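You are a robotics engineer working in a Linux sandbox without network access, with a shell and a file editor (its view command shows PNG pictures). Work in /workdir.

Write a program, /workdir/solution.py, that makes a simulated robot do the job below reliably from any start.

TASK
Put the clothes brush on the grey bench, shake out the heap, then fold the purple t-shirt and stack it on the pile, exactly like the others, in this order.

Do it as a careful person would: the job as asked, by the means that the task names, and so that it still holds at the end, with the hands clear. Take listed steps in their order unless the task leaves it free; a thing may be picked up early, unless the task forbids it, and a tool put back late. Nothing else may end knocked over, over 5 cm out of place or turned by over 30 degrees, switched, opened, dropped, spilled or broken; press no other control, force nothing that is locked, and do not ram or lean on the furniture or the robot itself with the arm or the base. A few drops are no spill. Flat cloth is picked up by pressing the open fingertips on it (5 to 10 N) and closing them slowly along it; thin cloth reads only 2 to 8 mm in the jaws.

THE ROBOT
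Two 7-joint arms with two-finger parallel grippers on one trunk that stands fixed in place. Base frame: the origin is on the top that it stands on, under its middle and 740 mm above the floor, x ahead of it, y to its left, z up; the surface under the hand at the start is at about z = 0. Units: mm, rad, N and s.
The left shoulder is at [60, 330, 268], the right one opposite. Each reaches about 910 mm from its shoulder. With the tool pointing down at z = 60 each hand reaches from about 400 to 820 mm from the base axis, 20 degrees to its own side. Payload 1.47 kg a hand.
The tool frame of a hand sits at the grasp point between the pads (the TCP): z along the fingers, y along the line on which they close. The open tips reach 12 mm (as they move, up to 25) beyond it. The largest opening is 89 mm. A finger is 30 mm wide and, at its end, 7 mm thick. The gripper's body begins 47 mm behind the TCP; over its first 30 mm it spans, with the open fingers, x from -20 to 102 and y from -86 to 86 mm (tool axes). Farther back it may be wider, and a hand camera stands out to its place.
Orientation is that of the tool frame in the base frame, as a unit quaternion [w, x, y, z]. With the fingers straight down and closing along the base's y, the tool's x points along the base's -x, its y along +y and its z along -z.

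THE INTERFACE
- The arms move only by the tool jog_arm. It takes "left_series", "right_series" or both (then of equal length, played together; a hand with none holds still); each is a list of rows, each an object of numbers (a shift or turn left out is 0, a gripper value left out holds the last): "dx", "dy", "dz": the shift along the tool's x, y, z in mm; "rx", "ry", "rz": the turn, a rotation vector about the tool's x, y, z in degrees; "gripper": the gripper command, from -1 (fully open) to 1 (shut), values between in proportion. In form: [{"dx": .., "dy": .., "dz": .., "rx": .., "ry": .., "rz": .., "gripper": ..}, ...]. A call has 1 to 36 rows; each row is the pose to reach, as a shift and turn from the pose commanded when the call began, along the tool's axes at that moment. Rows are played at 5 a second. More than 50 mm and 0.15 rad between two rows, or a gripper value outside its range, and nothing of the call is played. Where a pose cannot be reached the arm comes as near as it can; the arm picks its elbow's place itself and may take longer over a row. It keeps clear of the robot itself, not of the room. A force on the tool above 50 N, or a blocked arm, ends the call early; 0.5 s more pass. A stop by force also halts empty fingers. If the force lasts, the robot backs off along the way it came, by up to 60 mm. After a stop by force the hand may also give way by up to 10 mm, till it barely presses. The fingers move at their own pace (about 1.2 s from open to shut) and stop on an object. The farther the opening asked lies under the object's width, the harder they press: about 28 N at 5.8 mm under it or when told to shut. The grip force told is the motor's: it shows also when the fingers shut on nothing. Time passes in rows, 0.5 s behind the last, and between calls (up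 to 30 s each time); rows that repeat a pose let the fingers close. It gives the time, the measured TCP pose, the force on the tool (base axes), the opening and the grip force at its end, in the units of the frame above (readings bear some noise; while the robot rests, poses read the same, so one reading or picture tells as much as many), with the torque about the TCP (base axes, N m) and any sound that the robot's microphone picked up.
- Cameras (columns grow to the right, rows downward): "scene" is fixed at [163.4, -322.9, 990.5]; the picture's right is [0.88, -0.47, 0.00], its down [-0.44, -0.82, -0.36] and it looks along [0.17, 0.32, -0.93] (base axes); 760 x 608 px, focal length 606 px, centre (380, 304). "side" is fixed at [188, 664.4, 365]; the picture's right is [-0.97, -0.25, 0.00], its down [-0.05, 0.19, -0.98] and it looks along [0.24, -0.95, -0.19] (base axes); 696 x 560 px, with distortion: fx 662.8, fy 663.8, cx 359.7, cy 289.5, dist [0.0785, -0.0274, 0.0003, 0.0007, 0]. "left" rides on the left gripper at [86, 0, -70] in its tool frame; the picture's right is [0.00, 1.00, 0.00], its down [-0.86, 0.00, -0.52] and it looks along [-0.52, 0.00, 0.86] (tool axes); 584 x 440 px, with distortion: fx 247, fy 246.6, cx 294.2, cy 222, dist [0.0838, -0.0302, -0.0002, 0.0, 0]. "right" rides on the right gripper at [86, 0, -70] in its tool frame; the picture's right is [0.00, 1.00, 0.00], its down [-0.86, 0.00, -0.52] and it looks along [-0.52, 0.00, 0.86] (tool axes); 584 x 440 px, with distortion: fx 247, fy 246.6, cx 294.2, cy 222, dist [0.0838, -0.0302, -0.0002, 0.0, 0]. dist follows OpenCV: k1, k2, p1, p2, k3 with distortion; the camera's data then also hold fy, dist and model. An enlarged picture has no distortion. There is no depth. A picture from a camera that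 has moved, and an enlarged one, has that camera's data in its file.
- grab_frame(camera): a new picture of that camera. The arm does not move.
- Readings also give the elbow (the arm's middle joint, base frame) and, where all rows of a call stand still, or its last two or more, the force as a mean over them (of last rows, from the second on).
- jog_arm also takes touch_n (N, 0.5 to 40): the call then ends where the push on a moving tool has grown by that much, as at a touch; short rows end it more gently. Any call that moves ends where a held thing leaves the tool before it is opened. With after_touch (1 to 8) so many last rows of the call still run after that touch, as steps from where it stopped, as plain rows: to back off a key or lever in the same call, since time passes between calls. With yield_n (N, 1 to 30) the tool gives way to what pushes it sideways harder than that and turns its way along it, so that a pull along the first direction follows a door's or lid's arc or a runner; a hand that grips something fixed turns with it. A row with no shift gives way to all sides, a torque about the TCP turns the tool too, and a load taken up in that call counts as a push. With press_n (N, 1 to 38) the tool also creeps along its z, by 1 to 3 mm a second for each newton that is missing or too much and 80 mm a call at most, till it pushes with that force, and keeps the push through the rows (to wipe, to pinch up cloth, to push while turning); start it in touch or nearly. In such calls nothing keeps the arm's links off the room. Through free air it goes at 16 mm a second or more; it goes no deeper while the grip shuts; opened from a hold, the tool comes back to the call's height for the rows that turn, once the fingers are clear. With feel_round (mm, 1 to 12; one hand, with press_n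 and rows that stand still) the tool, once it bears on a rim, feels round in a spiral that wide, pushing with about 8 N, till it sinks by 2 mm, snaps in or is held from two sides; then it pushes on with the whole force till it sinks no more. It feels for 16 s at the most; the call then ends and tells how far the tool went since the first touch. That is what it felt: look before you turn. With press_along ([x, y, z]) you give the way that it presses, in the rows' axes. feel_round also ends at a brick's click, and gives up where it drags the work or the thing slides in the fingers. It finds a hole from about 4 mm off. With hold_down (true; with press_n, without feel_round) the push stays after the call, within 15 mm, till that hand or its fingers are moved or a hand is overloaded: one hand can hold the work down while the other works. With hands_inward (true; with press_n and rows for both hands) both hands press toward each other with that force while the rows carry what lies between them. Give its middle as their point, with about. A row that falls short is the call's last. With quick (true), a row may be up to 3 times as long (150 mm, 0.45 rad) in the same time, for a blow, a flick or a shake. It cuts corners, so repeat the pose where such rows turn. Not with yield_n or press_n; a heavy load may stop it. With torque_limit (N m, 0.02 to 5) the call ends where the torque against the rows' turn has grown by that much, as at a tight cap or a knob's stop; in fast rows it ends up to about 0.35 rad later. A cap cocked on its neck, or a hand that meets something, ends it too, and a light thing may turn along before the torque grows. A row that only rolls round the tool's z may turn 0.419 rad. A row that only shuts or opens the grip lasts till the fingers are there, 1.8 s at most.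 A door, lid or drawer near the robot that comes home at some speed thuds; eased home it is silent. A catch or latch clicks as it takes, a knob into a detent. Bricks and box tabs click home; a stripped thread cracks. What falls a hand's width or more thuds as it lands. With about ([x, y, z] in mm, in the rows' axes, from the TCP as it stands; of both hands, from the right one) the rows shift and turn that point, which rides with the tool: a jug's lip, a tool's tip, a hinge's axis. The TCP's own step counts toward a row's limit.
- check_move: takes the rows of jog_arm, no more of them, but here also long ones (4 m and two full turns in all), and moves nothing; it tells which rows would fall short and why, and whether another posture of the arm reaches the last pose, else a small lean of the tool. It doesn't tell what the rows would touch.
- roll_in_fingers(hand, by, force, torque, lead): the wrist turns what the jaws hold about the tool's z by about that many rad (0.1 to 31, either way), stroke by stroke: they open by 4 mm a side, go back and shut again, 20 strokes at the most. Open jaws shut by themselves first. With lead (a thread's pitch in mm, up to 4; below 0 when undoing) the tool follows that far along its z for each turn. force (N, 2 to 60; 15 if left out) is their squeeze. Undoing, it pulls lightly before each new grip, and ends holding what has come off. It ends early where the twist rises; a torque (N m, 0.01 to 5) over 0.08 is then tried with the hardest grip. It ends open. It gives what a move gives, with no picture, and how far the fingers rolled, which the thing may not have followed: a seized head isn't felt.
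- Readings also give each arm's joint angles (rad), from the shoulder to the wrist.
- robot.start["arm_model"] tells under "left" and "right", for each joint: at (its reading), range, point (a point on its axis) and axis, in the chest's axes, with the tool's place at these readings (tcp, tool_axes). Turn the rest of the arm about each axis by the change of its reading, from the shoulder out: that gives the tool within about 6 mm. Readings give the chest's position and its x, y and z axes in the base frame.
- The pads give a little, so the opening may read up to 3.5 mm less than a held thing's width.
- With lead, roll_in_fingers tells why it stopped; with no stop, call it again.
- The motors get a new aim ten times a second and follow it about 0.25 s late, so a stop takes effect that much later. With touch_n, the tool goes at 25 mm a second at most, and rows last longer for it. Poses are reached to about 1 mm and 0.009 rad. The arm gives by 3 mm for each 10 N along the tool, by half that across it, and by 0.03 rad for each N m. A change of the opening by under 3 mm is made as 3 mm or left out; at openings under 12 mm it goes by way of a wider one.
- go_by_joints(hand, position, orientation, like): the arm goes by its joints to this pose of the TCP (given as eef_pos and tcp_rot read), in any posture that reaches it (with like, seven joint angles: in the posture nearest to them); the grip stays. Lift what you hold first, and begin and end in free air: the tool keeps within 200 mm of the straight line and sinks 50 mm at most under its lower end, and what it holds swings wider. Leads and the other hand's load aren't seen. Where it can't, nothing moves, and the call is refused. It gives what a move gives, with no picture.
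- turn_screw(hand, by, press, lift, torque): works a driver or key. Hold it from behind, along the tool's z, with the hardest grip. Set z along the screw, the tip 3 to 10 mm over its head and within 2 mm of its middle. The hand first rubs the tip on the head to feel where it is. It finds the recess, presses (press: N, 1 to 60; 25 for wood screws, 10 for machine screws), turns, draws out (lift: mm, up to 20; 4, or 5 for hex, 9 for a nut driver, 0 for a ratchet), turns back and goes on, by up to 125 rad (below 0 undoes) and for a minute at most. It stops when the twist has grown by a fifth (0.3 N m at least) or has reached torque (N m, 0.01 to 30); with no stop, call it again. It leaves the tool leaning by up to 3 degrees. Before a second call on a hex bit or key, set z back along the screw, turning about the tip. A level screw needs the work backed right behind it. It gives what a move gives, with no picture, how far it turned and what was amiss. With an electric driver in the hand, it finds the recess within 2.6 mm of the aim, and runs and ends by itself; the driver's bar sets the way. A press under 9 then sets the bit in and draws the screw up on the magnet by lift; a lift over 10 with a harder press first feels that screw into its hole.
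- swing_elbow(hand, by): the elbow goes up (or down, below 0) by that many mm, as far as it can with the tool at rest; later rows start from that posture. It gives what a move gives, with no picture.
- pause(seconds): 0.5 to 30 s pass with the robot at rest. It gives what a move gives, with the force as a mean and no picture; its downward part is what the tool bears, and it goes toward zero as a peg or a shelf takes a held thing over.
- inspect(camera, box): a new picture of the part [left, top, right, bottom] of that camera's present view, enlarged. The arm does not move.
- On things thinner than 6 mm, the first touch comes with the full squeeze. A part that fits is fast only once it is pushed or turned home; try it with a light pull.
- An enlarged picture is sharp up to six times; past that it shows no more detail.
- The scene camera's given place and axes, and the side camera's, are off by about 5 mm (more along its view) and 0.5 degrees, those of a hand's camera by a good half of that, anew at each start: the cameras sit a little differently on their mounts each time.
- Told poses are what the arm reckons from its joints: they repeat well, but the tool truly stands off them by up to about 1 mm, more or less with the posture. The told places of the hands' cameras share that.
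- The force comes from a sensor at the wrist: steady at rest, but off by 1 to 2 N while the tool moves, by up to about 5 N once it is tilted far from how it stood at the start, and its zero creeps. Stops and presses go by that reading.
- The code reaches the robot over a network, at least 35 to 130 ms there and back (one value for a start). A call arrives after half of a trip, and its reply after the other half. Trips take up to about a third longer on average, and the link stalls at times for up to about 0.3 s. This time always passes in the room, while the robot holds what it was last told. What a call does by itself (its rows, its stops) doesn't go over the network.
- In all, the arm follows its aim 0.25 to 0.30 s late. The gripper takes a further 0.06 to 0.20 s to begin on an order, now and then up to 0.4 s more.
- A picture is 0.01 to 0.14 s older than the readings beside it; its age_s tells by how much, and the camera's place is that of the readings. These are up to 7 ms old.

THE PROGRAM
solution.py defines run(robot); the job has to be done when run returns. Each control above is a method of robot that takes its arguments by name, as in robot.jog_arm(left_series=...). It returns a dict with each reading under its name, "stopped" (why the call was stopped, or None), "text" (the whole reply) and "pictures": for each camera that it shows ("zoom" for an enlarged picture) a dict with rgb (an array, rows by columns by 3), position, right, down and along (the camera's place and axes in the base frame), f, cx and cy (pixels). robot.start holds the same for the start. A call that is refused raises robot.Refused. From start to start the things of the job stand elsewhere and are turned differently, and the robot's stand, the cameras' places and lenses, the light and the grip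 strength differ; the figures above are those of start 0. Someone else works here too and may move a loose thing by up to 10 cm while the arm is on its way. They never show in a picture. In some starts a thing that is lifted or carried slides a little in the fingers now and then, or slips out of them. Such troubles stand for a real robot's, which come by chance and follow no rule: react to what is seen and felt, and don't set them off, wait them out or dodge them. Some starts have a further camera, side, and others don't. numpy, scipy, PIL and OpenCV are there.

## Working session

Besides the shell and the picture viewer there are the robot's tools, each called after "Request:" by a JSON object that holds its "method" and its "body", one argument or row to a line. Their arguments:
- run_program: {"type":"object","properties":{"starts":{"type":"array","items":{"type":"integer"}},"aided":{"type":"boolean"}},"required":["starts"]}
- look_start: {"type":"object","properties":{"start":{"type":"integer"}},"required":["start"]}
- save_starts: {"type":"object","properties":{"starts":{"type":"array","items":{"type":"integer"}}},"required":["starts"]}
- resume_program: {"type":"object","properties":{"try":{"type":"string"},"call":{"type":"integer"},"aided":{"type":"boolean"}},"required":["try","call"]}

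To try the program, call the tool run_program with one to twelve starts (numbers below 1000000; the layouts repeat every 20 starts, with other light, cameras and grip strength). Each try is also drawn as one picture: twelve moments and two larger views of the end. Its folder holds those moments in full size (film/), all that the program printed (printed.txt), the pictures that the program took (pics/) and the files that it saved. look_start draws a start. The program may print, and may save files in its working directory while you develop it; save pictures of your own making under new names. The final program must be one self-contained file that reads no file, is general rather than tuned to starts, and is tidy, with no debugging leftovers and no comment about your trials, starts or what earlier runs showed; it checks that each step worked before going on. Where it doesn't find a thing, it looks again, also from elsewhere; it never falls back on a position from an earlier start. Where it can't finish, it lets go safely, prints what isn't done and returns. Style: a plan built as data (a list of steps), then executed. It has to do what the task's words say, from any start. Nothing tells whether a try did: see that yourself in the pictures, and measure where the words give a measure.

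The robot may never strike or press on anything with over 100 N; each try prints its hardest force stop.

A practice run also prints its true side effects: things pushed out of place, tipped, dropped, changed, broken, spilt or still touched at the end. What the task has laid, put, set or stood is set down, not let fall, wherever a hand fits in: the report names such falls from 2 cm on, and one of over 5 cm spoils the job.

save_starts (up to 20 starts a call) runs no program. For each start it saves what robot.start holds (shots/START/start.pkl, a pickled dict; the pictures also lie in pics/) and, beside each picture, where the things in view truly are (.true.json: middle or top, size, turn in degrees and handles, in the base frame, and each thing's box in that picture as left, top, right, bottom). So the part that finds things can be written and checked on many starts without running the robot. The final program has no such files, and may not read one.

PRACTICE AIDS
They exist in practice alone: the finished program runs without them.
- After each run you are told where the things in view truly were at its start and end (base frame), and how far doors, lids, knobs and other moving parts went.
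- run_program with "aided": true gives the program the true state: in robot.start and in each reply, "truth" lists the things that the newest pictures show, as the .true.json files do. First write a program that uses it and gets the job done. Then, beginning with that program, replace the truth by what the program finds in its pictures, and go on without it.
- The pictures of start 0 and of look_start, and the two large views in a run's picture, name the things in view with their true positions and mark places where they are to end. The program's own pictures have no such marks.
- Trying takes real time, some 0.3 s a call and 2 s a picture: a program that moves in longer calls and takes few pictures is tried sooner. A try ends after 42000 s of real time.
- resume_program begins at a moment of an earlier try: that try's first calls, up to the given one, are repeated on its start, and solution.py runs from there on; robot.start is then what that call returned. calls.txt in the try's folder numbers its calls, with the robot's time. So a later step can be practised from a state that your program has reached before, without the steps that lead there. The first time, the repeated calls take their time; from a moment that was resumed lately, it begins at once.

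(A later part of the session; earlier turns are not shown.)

```bash
cd /workdir; cat dev/crop.py; ls runs/015_start52/pics | tail -22; ls runs/015_start57/pics | tail -22
```

```text
# crop.py cols size(mm) px  spec...   spec = runDir:pic:x:y:angle:z   (angle direction is drawn UP)
import sys; sys.path.insert(0,'/workdir/dev')
from geo import *
def crop(path,x,y,a,z,size=460,px=400,box=(372,286)):
    p=loadpic(path); t=np.linspace(size/2,-size/2,px); A,B=np.meshgrid(t,t,indexing='ij'); c,s=np.cos(np.radians(a)),np.sin(np.radians(a))
    uv=proj(p,np.dstack([x+A*c-B*s,y+A*s+B*c,np.full_like(A,z)])).astype('f4')
    im=cv2.remap(p['rgb'],uv[...,0],uv[...,1],cv2.INTER_CUBIC).astype('f4'); im=np.clip(im*215/np.percentile(im,97),0,255).astype('u1')[...,::-1].copy()
    k=px/size
    if box: cv2.rectangle(im,(int(px/2-box[1]/2*k),int(px/2-box[0]/2*k)),(int(px/2+box[1]/2*k),int(px/2+box[0]/2*k)),(0,255,0),1)
    cv2.putText(im,path.split('runs/')[-1].replace('_start',' ').replace('/pics/',' '),(2,12),0,.42,(0,255,255)); return im
def grid(ims,cols,out='/tmp/m.png'):
    ims=list(ims)+[0*ims[0]]*(-len(ims)%cols); cv2.imwrite(out,np.vstack([np.hstack(ims[i:i+cols]) for i in range(0,len(ims),cols)]))
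if __name__=='__main__':
    cols,size,px=map(int,sys.argv[1:4]); ims=[]
    for sp in sys.argv[4:]:
        d,n,*v=sp.split(':'); ims.append(crop(pic_at(d,float(n[1:]),{'l':'left','r':'right','s':'scene'}[n[0]]) if n[0] in 'lrs' else glob.glob(f'/workdir/runs/{d}/pics/{n}_*.png')[0],*map(float,v),size,px))
    grid(ims,cols)
309_right.json
309_right.png
310_scene.json
310_scene.png
311_side.json
311_side.png
319_right.json
319_right.png
320_scene.json
320_scene.png
321_side.json
321_side.png
328_right.json
328_right.png
329_scene.json
329_scene.png
330_side.json
330_side.png
335_right.json
335_right.png
353_left.json
353_left.png
403_right.json
403_right.png
404_scene.json
404_scene.png
405_side.json
405_side.png
412_right.json
412_right.png
413_scene.json
413_scene.png
414_side.json
414_side.png
421_right.json
421_right.png
422_scene.json
422_scene.png
423_side.json
423_side.png
428_right.json
428_right.png
454_left.json
454_left.png
```

```bash
cd /workdir; python3 dev/crop.py 3 480 440 015_start52:l425.6:364:99:91:15 015_start52:r493.9:331:-579:7:60 015_start52:r545.7:331:-579:7:60 015_start57:r591.3:397:-402:-14:60 015_start57:r650.2:397:-402:-14:60 015_start52:r431.9:331:-579:7:44
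```

```text
(no output)
```

View /tmp/m.png

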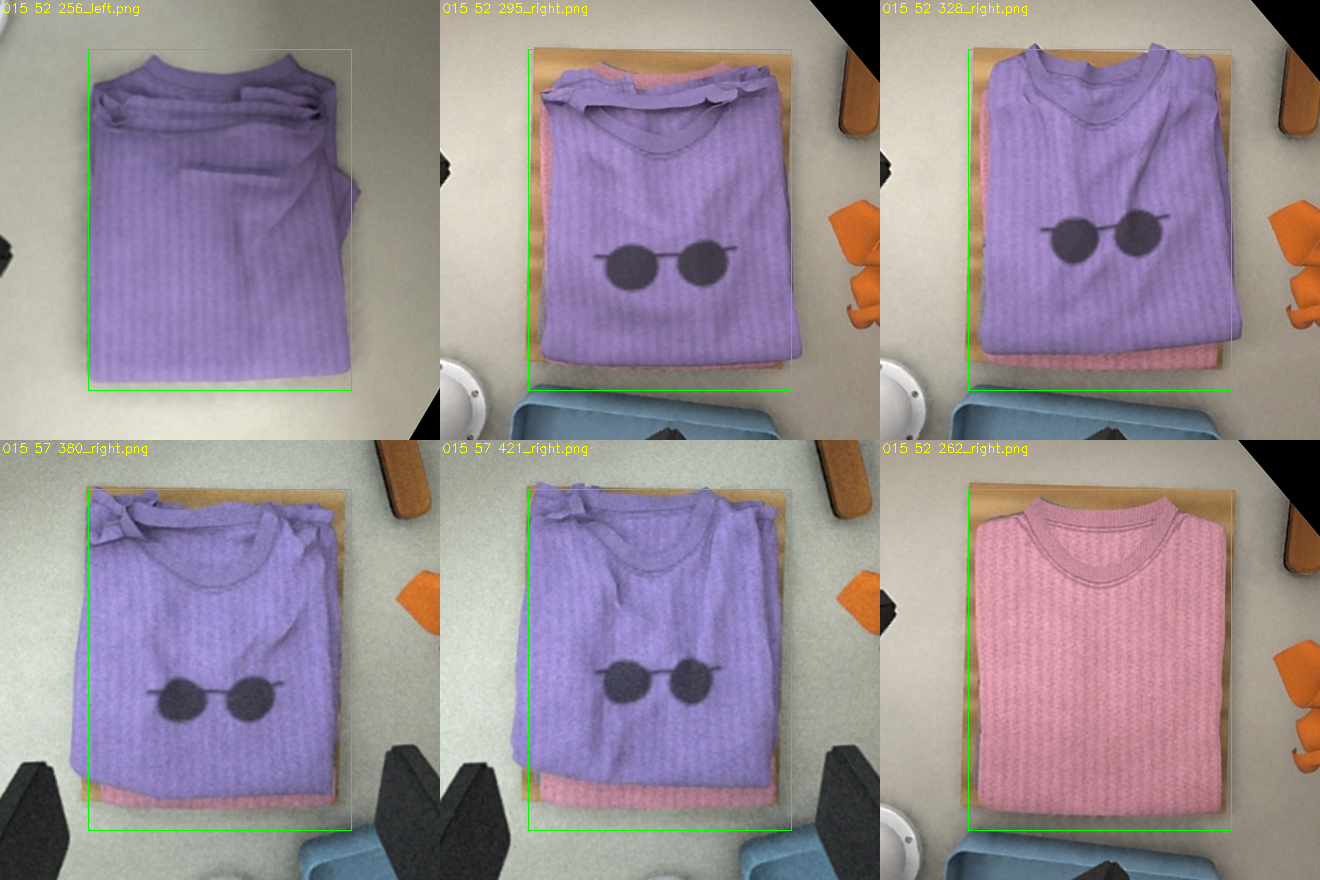

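```bash
cd /workdir; wc -l dev/p1.py dev/p2.py dev/p3.py dev/p4.py dev/dbg.py dev/e9.py
```

```text
  407 dev/p1.py
  183 dev/p2.py
  239 dev/p3.py
  687 dev/p4.py
  123 dev/dbg.py
   31 dev/e9.py
 1670 total
```

```bash
cd /workdir; cat dev/p1.py
```

```text
"""Put the clothes brush on the bench, shake out the purple t-shirt, fold it and stack it on the pile.

All lengths are mm and all angles degrees, in the robot's base frame.
"""
import contextlib
import itertools
import math
import re
from dataclasses import dataclass

import cv2
import numpy as np
from scipy.spatial import cKDTree
from scipy.spatial.transform import Rotation, Slerp


class Trouble(Exception):
    """A step did not work."""


# ---------------------------------------------------------------- plane geometry

def direction(angle):
    return np.stack([np.cos(np.radians(angle)), np.sin(np.radians(angle))], axis=-1)


def bearing(vector):
    vector = np.asarray(vector)
    return np.degrees(np.arctan2(vector[..., 1], vector[..., 0]))


def length(vector):
    return np.linalg.norm(vector, axis=-1)


def wrap(angle, about=0.0, period=360.0):
    return about + (angle - about + period / 2) % period - period / 2


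def turned(points, angle):
    c, s = direction(angle)
    return np.asarray(points) @ np.array([[c, s], [-s, c]])


@dataclass
class Box:
    """A rectangle seen from above; size[0] is measured along its angle."""
    middle: np.ndarray
    size: tuple
    angle: float

    def at(self, along, across=0.0):
        return self.middle + turned([along, across], self.angle)

    def local(self, points):
        return turned(np.asarray(points) - self.middle, -self.angle)

    def corners(self):
        return np.array([self.at(a * self.size[0] / 2, b * self.size[1] / 2)
                         for a, b in ((1, 1), (1, -1), (-1, -1), (-1, 1))])

    def distance(self, points):
        """How far points lie outside the rectangle; below zero inside it."""
        beyond = np.abs(self.local(points)) - np.array(self.size) / 2
        return length(np.maximum(beyond, 0)) + np.minimum(beyond.max(axis=-1), 0)


# ---------------------------------------------------------------- the arms and the room
# A pose is [x, y, z, heading, lean, tilt, slant, opening] of the point between the fingertips. The
# heading is the side on which the hand camera stands, so the jaws close across it. The lean tips the
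# fingers away from the shoulder, which lengthens the reach and draws the camera back from the wall.
# The tilt tips them toward the heading. The slant tips them to its left, and so lowers the right one.

HANDS = ("left", "right")
SIDE = {"left": 1, "right": -1}
SHOULDER = {hand: np.array([60.0, 330.0 * SIDE[hand], 268.0]) for hand in HANDS}
FOOT_RADIUS, FOOT_HEIGHT = 72.0, 330.0
TIP = 22.0                      # fingertips beyond the TCP
FINGER = 7.0                    # thick, at its end
FINGER_REACH = ([15, 30, 45, 60, 75, 89], [24.7, 24.6, 23.1, 20.6, 16.9, 12.0])     # opening, tips beyond the TCP
WIDE_OPEN = 89.0
UPRIGHT = {"tilt": 0, "slant": 0}
WRIST_BACK, WRIST_IN, WRIST_REACH = 269.0, 76.0, (185.0, 632.0)
UPPER_ARM, FOREARM, ELBOW_ROOM = 298.0, 351.0, 140.0
ROLL_RANGE = 150.0              # heading to either side of the arm's own direction
HULL = np.array([               # balls around the hand: tool x, y, z from the fingertips, and radius
    [0, 0, -20, 18], [0, 58, -85, 30], [0, -58, -85, 30], [92, 0, -95, 36], [0, 0, -160, 52], [0, 0, -285, 62]])
FINGERS_DOWN = Rotation.from_euler("x", 180, degrees=True)
BENCH_SIZE = (780.0, 1380.0)
SHELF_DEPTH, SHELF_HEIGHT = 315.0, 690.0
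FAST, STEADY, SLOW, GENTLE = 110.0, 48.0, 25.0, 11.0    # mm a row
JAW_STEP = 11.0                 # mm of opening a row


def outward(hand, position):
    return bearing(np.asarray(position)[..., :2] - SHOULDER[hand][:2])


def orientation(hand, poses):
    out = outward(hand, poses)
    angles = np.stack([out, -poses[..., 4], poses[..., 3] - out], axis=-1)
    return Rotation.from_euler("ZYZ", angles, degrees=True) * FINGERS_DOWN * tipped(poses[..., 5:7])


def tipped(tilt_and_slant):
    return Rotation.from_euler("XY", np.asarray(tilt_and_slant)[..., ::-1], degrees=True)


def heading_along(hand, position, axis):
    """Of the two headings along an axis, the one that rolls the wrist less."""
    return float(wrap(axis, outward(hand, position) + 10, 180))


@dataclass
class Room:
    """The edges of the bench. Walls stand behind it and to its right, and a shelf hangs over it."""
    near: float
    back: float
    right: float
    left: float

    def beyond(self, places):
        """How far places lie off the bench."""
        x, y = places[..., 0], places[..., 1]
        return np.maximum.reduce([self.near - x, x - self.back, self.right - y, y - self.left])

    def leeway(self, hand):
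        """How far an elbow may stray to the side."""
        return min(150, SHOULDER[hand][1] - self.right - 135)

    def margins(self, hand, poses):
        """What is left of the arm's reach and of its distance from the room: as it folds up, and as it stretches out."""
        turns = orientation(hand, poses)
        flange = poses[:, :3] - SHOULDER[hand] - turns.apply([0, 0, WRIST_BACK])
        fingers, out = turns.apply([0, 0, 1]), flange[:, :2] / length(flange[:, :2])[:, None]
        ahead = length(flange[:, :2]) + WRIST_IN * fingers[:, 2]
        up = flange[:, 2] - WRIST_IN * (fingers[:, :2] * out).sum(axis=1)
        stretch = np.hypot(ahead, up)
        bend = np.arccos(np.clip((stretch ** 2 + UPPER_ARM ** 2 - FOREARM ** 2) / (2 * stretch * UPPER_ARM), -1, 1))
        elbow_y = SHOULDER[hand][1] + UPPER_ARM * np.cos(np.arctan2(up, ahead) + bend) * out[:, 1]
        x, y, z = (poses[:, :3, None] + turns.as_matrix() @ HULL[:, :3].T).transpose(1, 0, 2)
        shelf = np.maximum(self.back - SHELF_DEPTH - x, SHELF_HEIGHT - z)
        other_foot = np.sqrt((x - SHOULDER[hand][0]) ** 2 + (y + SHOULDER[hand][1]) ** 2 + np.maximum(z - FOOT_HEIGHT, 0) ** 2)
        clear = np.minimum.reduce([self.back - 8 - x, y - self.right - 8, shelf, other_foot - FOOT_RADIUS]) - HULL[:, 3]
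        return (np.minimum(stretch - WRIST_REACH[0], elbow_y - self.right - ELBOW_ROOM),
                np.minimum(WRIST_REACH[1] - stretch, clear.min(axis=1)))

    def lean(self, hand, poses):
        """For each pose the lean nearest to its own that fits, and the margin there."""
        poses = np.atleast_2d(np.asarray(poses, float))
        changes = np.array(sorted(range(-30, 91, 2), key=abs), float)
        trial = np.repeat(poses, len(changes), axis=0)
        trial[:, 4] = np.clip(trial[:, 4] + np.tile(changes, len(poses)), -20, 90)
        folding, stretching = (margin.reshape(len(poses), -1) for margin in self.margins(hand, trial))
        margin = np.minimum(folding, stretching)
        margin[np.outer(np.where(folding[:, 0] < 0, 1, -1), changes) > 0] = -math.inf
        best = np.arange(len(poses)), np.argmax(np.minimum(margin, 0), axis=1)
        return trial[:, 4].reshape(margin.shape)[best], margin[best]

    def strain(self, hand, place, heading, z=5.0):
        """How awkward it is to set both fingertips down at a place; infinite where they can't be."""
        lean, margin = (value[0] for value in self.lean(hand, [*place, z, heading, 0, 0, 0]))
        roll = wrap(heading - outward(hand, place))
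        slant = abs(lean * math.sin(math.radians(roll)))
        crowded = length(place) < 130 or min(length(place - SHOULDER[other][:2]) for other in HANDS) < 160
        if margin < 0 or crowded or lean > 44 or slant > 9 or abs(roll) > ROLL_RANGE:
            return math.inf
        return abs(lean) + 2 * slant


def round_the_shoulder(hand, poses):
    """A straight run of poses, bent outward where it cuts close to the arm's own shoulder."""
    offsets = poses[:, :2] - SHOULDER[hand][:2]
    radii = length(offsets)
    least = np.minimum(np.linspace(radii[0], radii[-1], len(poses)), 330)
    poses[:, :2] += offsets * np.maximum(least / radii - 1, 0)[:, None]
    return poses


def changed(values, names, change):
    """A copy of a vector with the named entries of a waypoint put in."""
    values = values.copy()
    for name, index in names.items():
        if name in change:
            values[index] = change[name]
    return values


class Linkage:
    """An arm's joints. The robot follows the tool with the least change of them, so the elbow creeps sideways."""

    def __init__(self, hand, start):
        model = start["arm_model"][hand]
        self.hand, self.zero, self.axes = hand, np.array(model["at"]), np.array(model["axis"])
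        self.points = np.array([*model["point"], model["tcp"]]) + [0, 0, SHOULDER[hand][2]]
        self.tool = Rotation.from_matrix(np.transpose(model["tool_axes"])).as_matrix()

    def forward(self, angles):
        """A point of each joint and the TCP, the joints' axes, and the tool's axes."""
        turns = list(itertools.accumulate(Rotation.from_rotvec(self.axes * (angles - self.zero)[:, None]).as_matrix(), np.matmul))
        links = np.einsum("nij,nj->ni", turns, np.diff(self.points, axis=0))
        return np.cumsum([self.points[0], *links], axis=0), np.einsum("nij,nj->ni", turns, self.axes), turns[-1] @ self.tool

    def follow(self, angles, position, turn, steps=4, free=True):
        for _ in range(steps):
            points, axes, tool = self.forward(angles)
            error = [*(position - points[-1]) / 300, *Rotation.from_matrix(turn.as_matrix() @ tool.T).as_rotvec()]
            rates = np.vstack([np.cross(axes, points[-1] - points[:-1]).T / 300, axes.T]) * free
            step = rates.T @ np.linalg.solve(rates @ rates.T + 1e-3 * np.eye(6), error)
            angles = angles + step / max(1, np.abs(step).max() / 0.2)
        return angles

    def upright(self, position, turn):
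        """The posture for a pose of the TCP with the elbow up and the wrist in the middle of its range."""
        out, side = outward(self.hand, position - turn.apply([0, 0, 247])), SIDE[self.hand]
        roll = wrap(bearing(turn.apply([0, 1, 0])) + 90 - out)
        guess = np.array([-side * math.radians(out), -0.2, 0, 1.9, 0, 1.4, side * math.radians(roll)])
        return self.follow(guess, position, turn, steps=30, free=np.arange(7) != 2)

    def drift(self, angles):
        """How far the elbow stands aside of the arm's direction, and how far the shoulder is turned off it."""
        points, _, tool = self.forward(np.asarray(angles))
        out = outward(self.hand, points[-1] - 247 * tool[:, 2])
        return (abs((points[3] - SHOULDER[self.hand])[:2] @ direction(out + 90)),
                abs(math.degrees(angles[0]) + SIDE[self.hand] * out))


class Arms:
    """Moves the hands through waypoints. A waypoint is a dict of the values that change."""
    POSE = {"place": slice(0, 2), "z": 2, "heading": 3, "lean": 4, "tilt": 5, "slant": 6, "opening": 7}
    BAR = {"place": slice(0, 2), "z": slice(2, 4), "angle": 4, "width": 5, "slant": 6, "opening": 7}

    def __init__(self, robot):
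        self.robot = robot
        self.now = robot.start
        self.linkages = {hand: Linkage(hand, robot.start) for hand in HANDS}
        self.room = None
        self.opening = dict.fromkeys(HANDS, WIDE_OPEN)
        self.tilt_and_slant = dict.fromkeys(HANDS, (0.0, 0.0))
        self.holding = set()

    def tcp(self, hand):
        w, x, y, z = self.now[hand + "_tcp_rot"]
        return np.array(self.now[hand + "_eef_pos"], float), Rotation.from_quat([x, y, z, w])

    def gap(self, hand):
        return self.now[hand + "_finger_gap"]

    def pose(self, hand):
        position, turn = self.tcp(hand)
        tip = position + turn.apply([0, 0, TIP])
        turn = turn * tipped(self.tilt_and_slant[hand]).inv()
        fingers, out = turn.apply([0, 0, 1]), outward(hand, tip)
        lean = math.degrees(math.atan2(fingers[:2] @ direction(out), -fingers[2]))
        upright = Rotation.from_euler("YZ", [lean, -out], degrees=True) * turn
        heading = out + bearing(upright.apply([1, 0, 0]))
        return np.array([*tip, heading, lean, *self.tilt_and_slant[hand], self.opening[hand]])

    def bar(self):
        """Both hands as the ends of a bar: middle, both heights, angle from right to left, width, slant, opening."""
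        left, right = self.pose("left"), self.pose("right")
        span = left[:3] - right[:3]
        return np.array([*(left[:2] + right[:2]) / 2, left[2], right[2], wrap(bearing(span), 90), length(span), *left[6:]])

    def unwind(self, hand, position, turn):
        self.now = self.robot.go_by_joints(hand=hand, position=position.tolist(), orientation=np.roll(turn.as_quat(), 1).tolist(),
                                           like=self.linkages[hand].upright(position, turn).tolist())

    def wound(self, hand, angles, position, turn):
        """Above 1 where the elbow has crept too far, and the hand is in free air to set that right."""
        aside, off = self.linkages[hand].drift(angles)
        return max(aside / self.room.leeway(hand) / 0.5, off / 55) * (position[2] > 120 and turn.apply([0, 0, 1])[2] < -0.72)

    def keep_elbow_up(self, hand):
        """Else the elbow would meet the wall or the other arm in the end."""
        position, turn = self.tcp(hand)
        with contextlib.suppress(self.robot.Refused):
            if self.linkages[hand].drift(self.now[hand + "_joint angles"])[0] > 95 and hand in self.holding:
                self.now = self.robot.swing_elbow(hand=hand, by=200)
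            if self.wound(hand, self.now[hand + "_joint angles"], position, turn) > 0.85:
                self.unwind(hand, position, turn)

    def move(self, paths, speed=FAST, **options):
        """Play a list of waypoints for each hand named in paths."""
        here = {hand: self.pose(hand) for hand in paths}
        legs = []
        for step in itertools.zip_longest(*paths.values(), fillvalue={}):
            goal = {hand: changed(here[hand], self.POSE, {"lean": 0, **change}) for hand, change in zip(paths, step)}
            for hand, pose in goal.items():
                pose[3] = wrap(pose[3], outward(hand, pose))
            legs.append(({hand: round_the_shoulder(hand, np.linspace(here[hand], goal[hand], 24)) for hand in paths},
                         min(change.get("speed", speed) for change in step)))
            here = goal
        return self.play(legs, **options)

    def carry(self, path, speed=STEADY, **options):
        """Play waypoints of the bar between the hands; the hands turn with it."""
        first = here = self.bar()
        start = {hand: self.pose(hand) for hand in HANDS}
        legs = []
        for change in path:
            goal = changed(here, self.BAR, change)
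            bars = np.linspace(here, goal, 24)
            level = np.sqrt(np.maximum(bars[:, 5] ** 2 - (bars[:, 2] - bars[:, 3]) ** 2, 1))
            half = direction(bars[:, 4]) * level[:, None] / 2
            leg = {}
            for index, hand in enumerate(HANDS):
                place = bars[:, :2] + SIDE[hand] * half
                heading = start[hand][3] + bars[:, 4] - first[4]
                out = outward(hand, place - WRIST_BACK * np.sin(np.radians(bars[:, 6:7])) * direction(heading + 90))
                lean_and_tilt = np.linspace([0, 0] if legs else start[hand][4:6], 0, len(bars))
                leg[hand] = np.column_stack([place, bars[:, 2 + index], np.clip(heading, out - ROLL_RANGE, out + ROLL_RANGE),
                                             lean_and_tilt, bars[:, 6:]])
            legs.append((leg, change.get("speed", speed)))
            here = goal
        return self.play(legs, **options)

    def rows(self, legs):
        """Cut legs, each a dense run of poses with a speed, into rows of TCP position, turn and opening."""
        last = {hand: (*self.tcp(hand), self.opening[hand]) for hand in legs[0][0]}
        rows = []
        for leg, speed in legs:
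            tracks, cost = {}, 1e-4
            for hand, poses in leg.items():
                poses = poses.copy()
                poses[:, 4] = self.room.lean(hand, poses)[0]
                turns = Rotation.concatenate([last[hand][1], orientation(hand, poses[1:])])
                positions = np.vstack([last[hand][0], poses[1:, :3] - turns[1:].apply([0, 0, TIP])])
                swing = (turns[:-1].inv() * turns[1:]).magnitude() / (0.3 if speed > STEADY else 0.135)
                cost = np.maximum(cost, np.maximum(length(np.diff(positions, axis=0)) / speed, swing))
                tracks[hand] = positions, turns, last[hand][2], poses[-1, 7]
            spent = np.concatenate([[0], np.cumsum(cost)])
            count = math.ceil(max(spent[-1], *(abs(goal - start) / JAW_STEP - 0.5 for *_, start, goal in tracks.values())))
            for number, mark in enumerate(np.linspace(0, spent[-1], count + 1)[1:], 1):
                for hand, (positions, turns, start, goal) in tracks.items():
                    done = JAW_STEP * (number + 0.5) >= abs(goal - start)
                    last[hand] = (np.array([np.interp(mark, spent, axis) for axis in positions.T]), Slerp(spent, turns)(mark),
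                                  goal if done else start + math.copysign(JAW_STEP * (number + 0.2), goal - start))
                rows.append(dict(last))
        return rows

    def send(self, rows, options):
        series = {}
        for hand in rows[0]:
            origin, turn = self.tcp(hand)
            series[hand + "_series"] = [
                dict(zip(("dx", "dy", "dz", "rx", "ry", "rz", "gripper"),
                         map(float, [*turn.inv().apply(position - origin), *(turn.inv() * goal).as_rotvec(degrees=True),
                                     1 - 2 * opening / WIDE_OPEN])))
                for position, goal, opening in (row[hand] for row in rows)]
        self.now = self.robot.jog_arm(**series, **options)

    def play(self, legs, **options):
        """Run the legs and check the outcome. Returns whether a wanted touch ended them early."""
        rows = self.rows(legs)
        if max(speed for _, speed in legs) > STEADY:
            options["quick"] = True
        for hand, (_, _, opening) in rows[-1].items():
            self.opening[hand], self.tilt_and_slant[hand] = opening, legs[-1][0][hand][-1, 5:7]
            if opening > 0:
                self.holding.discard(hand)
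        stalls = 0
        while stalls < 6:
            count, before = self.one_call(rows), len(rows)
            self.send(rows[:count], options)
            why = self.now["stopped"]
            if any(self.gap(hand) < 0.8 for hand in self.holding):
                raise Trouble("what was held slipped out of the fingers")
            if why and "left the tool" not in why:
                if "touch_n" in options:
                    return True
                raise Trouble(f"the arm was stopped: {why}")
            if "press_n" in options:
                return False
            rows = self.left_over(rows, count, bool(why))
            stalls += len(rows) == before
            for hand in legs[0][0]:
                self.keep_elbow_up(hand)
            if not rows:
                return False
        raise Trouble("a hand does not get to its place")

    def one_call(self, rows):
        """How many rows can be played before an elbow has to be seen to."""
        angles = {hand: np.array(self.now[hand + "_joint angles"]) for hand in rows[0]}
        limits = {hand: max(1, self.wound(hand, angles[hand], *self.tcp(hand)) + 0.5) for hand in rows[0]}
        for count, row in enumerate(rows[:36], 1):
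            for hand, (position, turn, _) in row.items():
                angles[hand] = self.linkages[hand].follow(angles[hand], position, turn)
                if count > 1 and self.wound(hand, angles[hand], position, turn) > limits[hand]:
                    return count
        return count

    def left_over(self, rows, count, stopped):
        """The rows still to be played after a call. If one fell short, those after it are shifted by as much."""
        offsets = np.array([[self.tcp(hand)[0] - row[hand][0] for hand in row] for row in rows[:count]])
        away = length(offsets).max(axis=1)
        short = [int(re.findall(r"\d+", note)[0]) for name, note in self.now.items() if "out of reach" in name]
        if stopped:
            return rows[int(np.argmin(away)):]
        if not short:
            return rows[count - 1:] if len(rows) > count else []
        index = min(short) - 1
        if away[index] > 40:
            raise Trouble("a hand does not get to its place")
        return [{hand: (position + offset, turn, opening) for (hand, (position, turn, opening)), offset in zip(row.items(), offsets[index])}
                for row in rows[index + 1:]]
```

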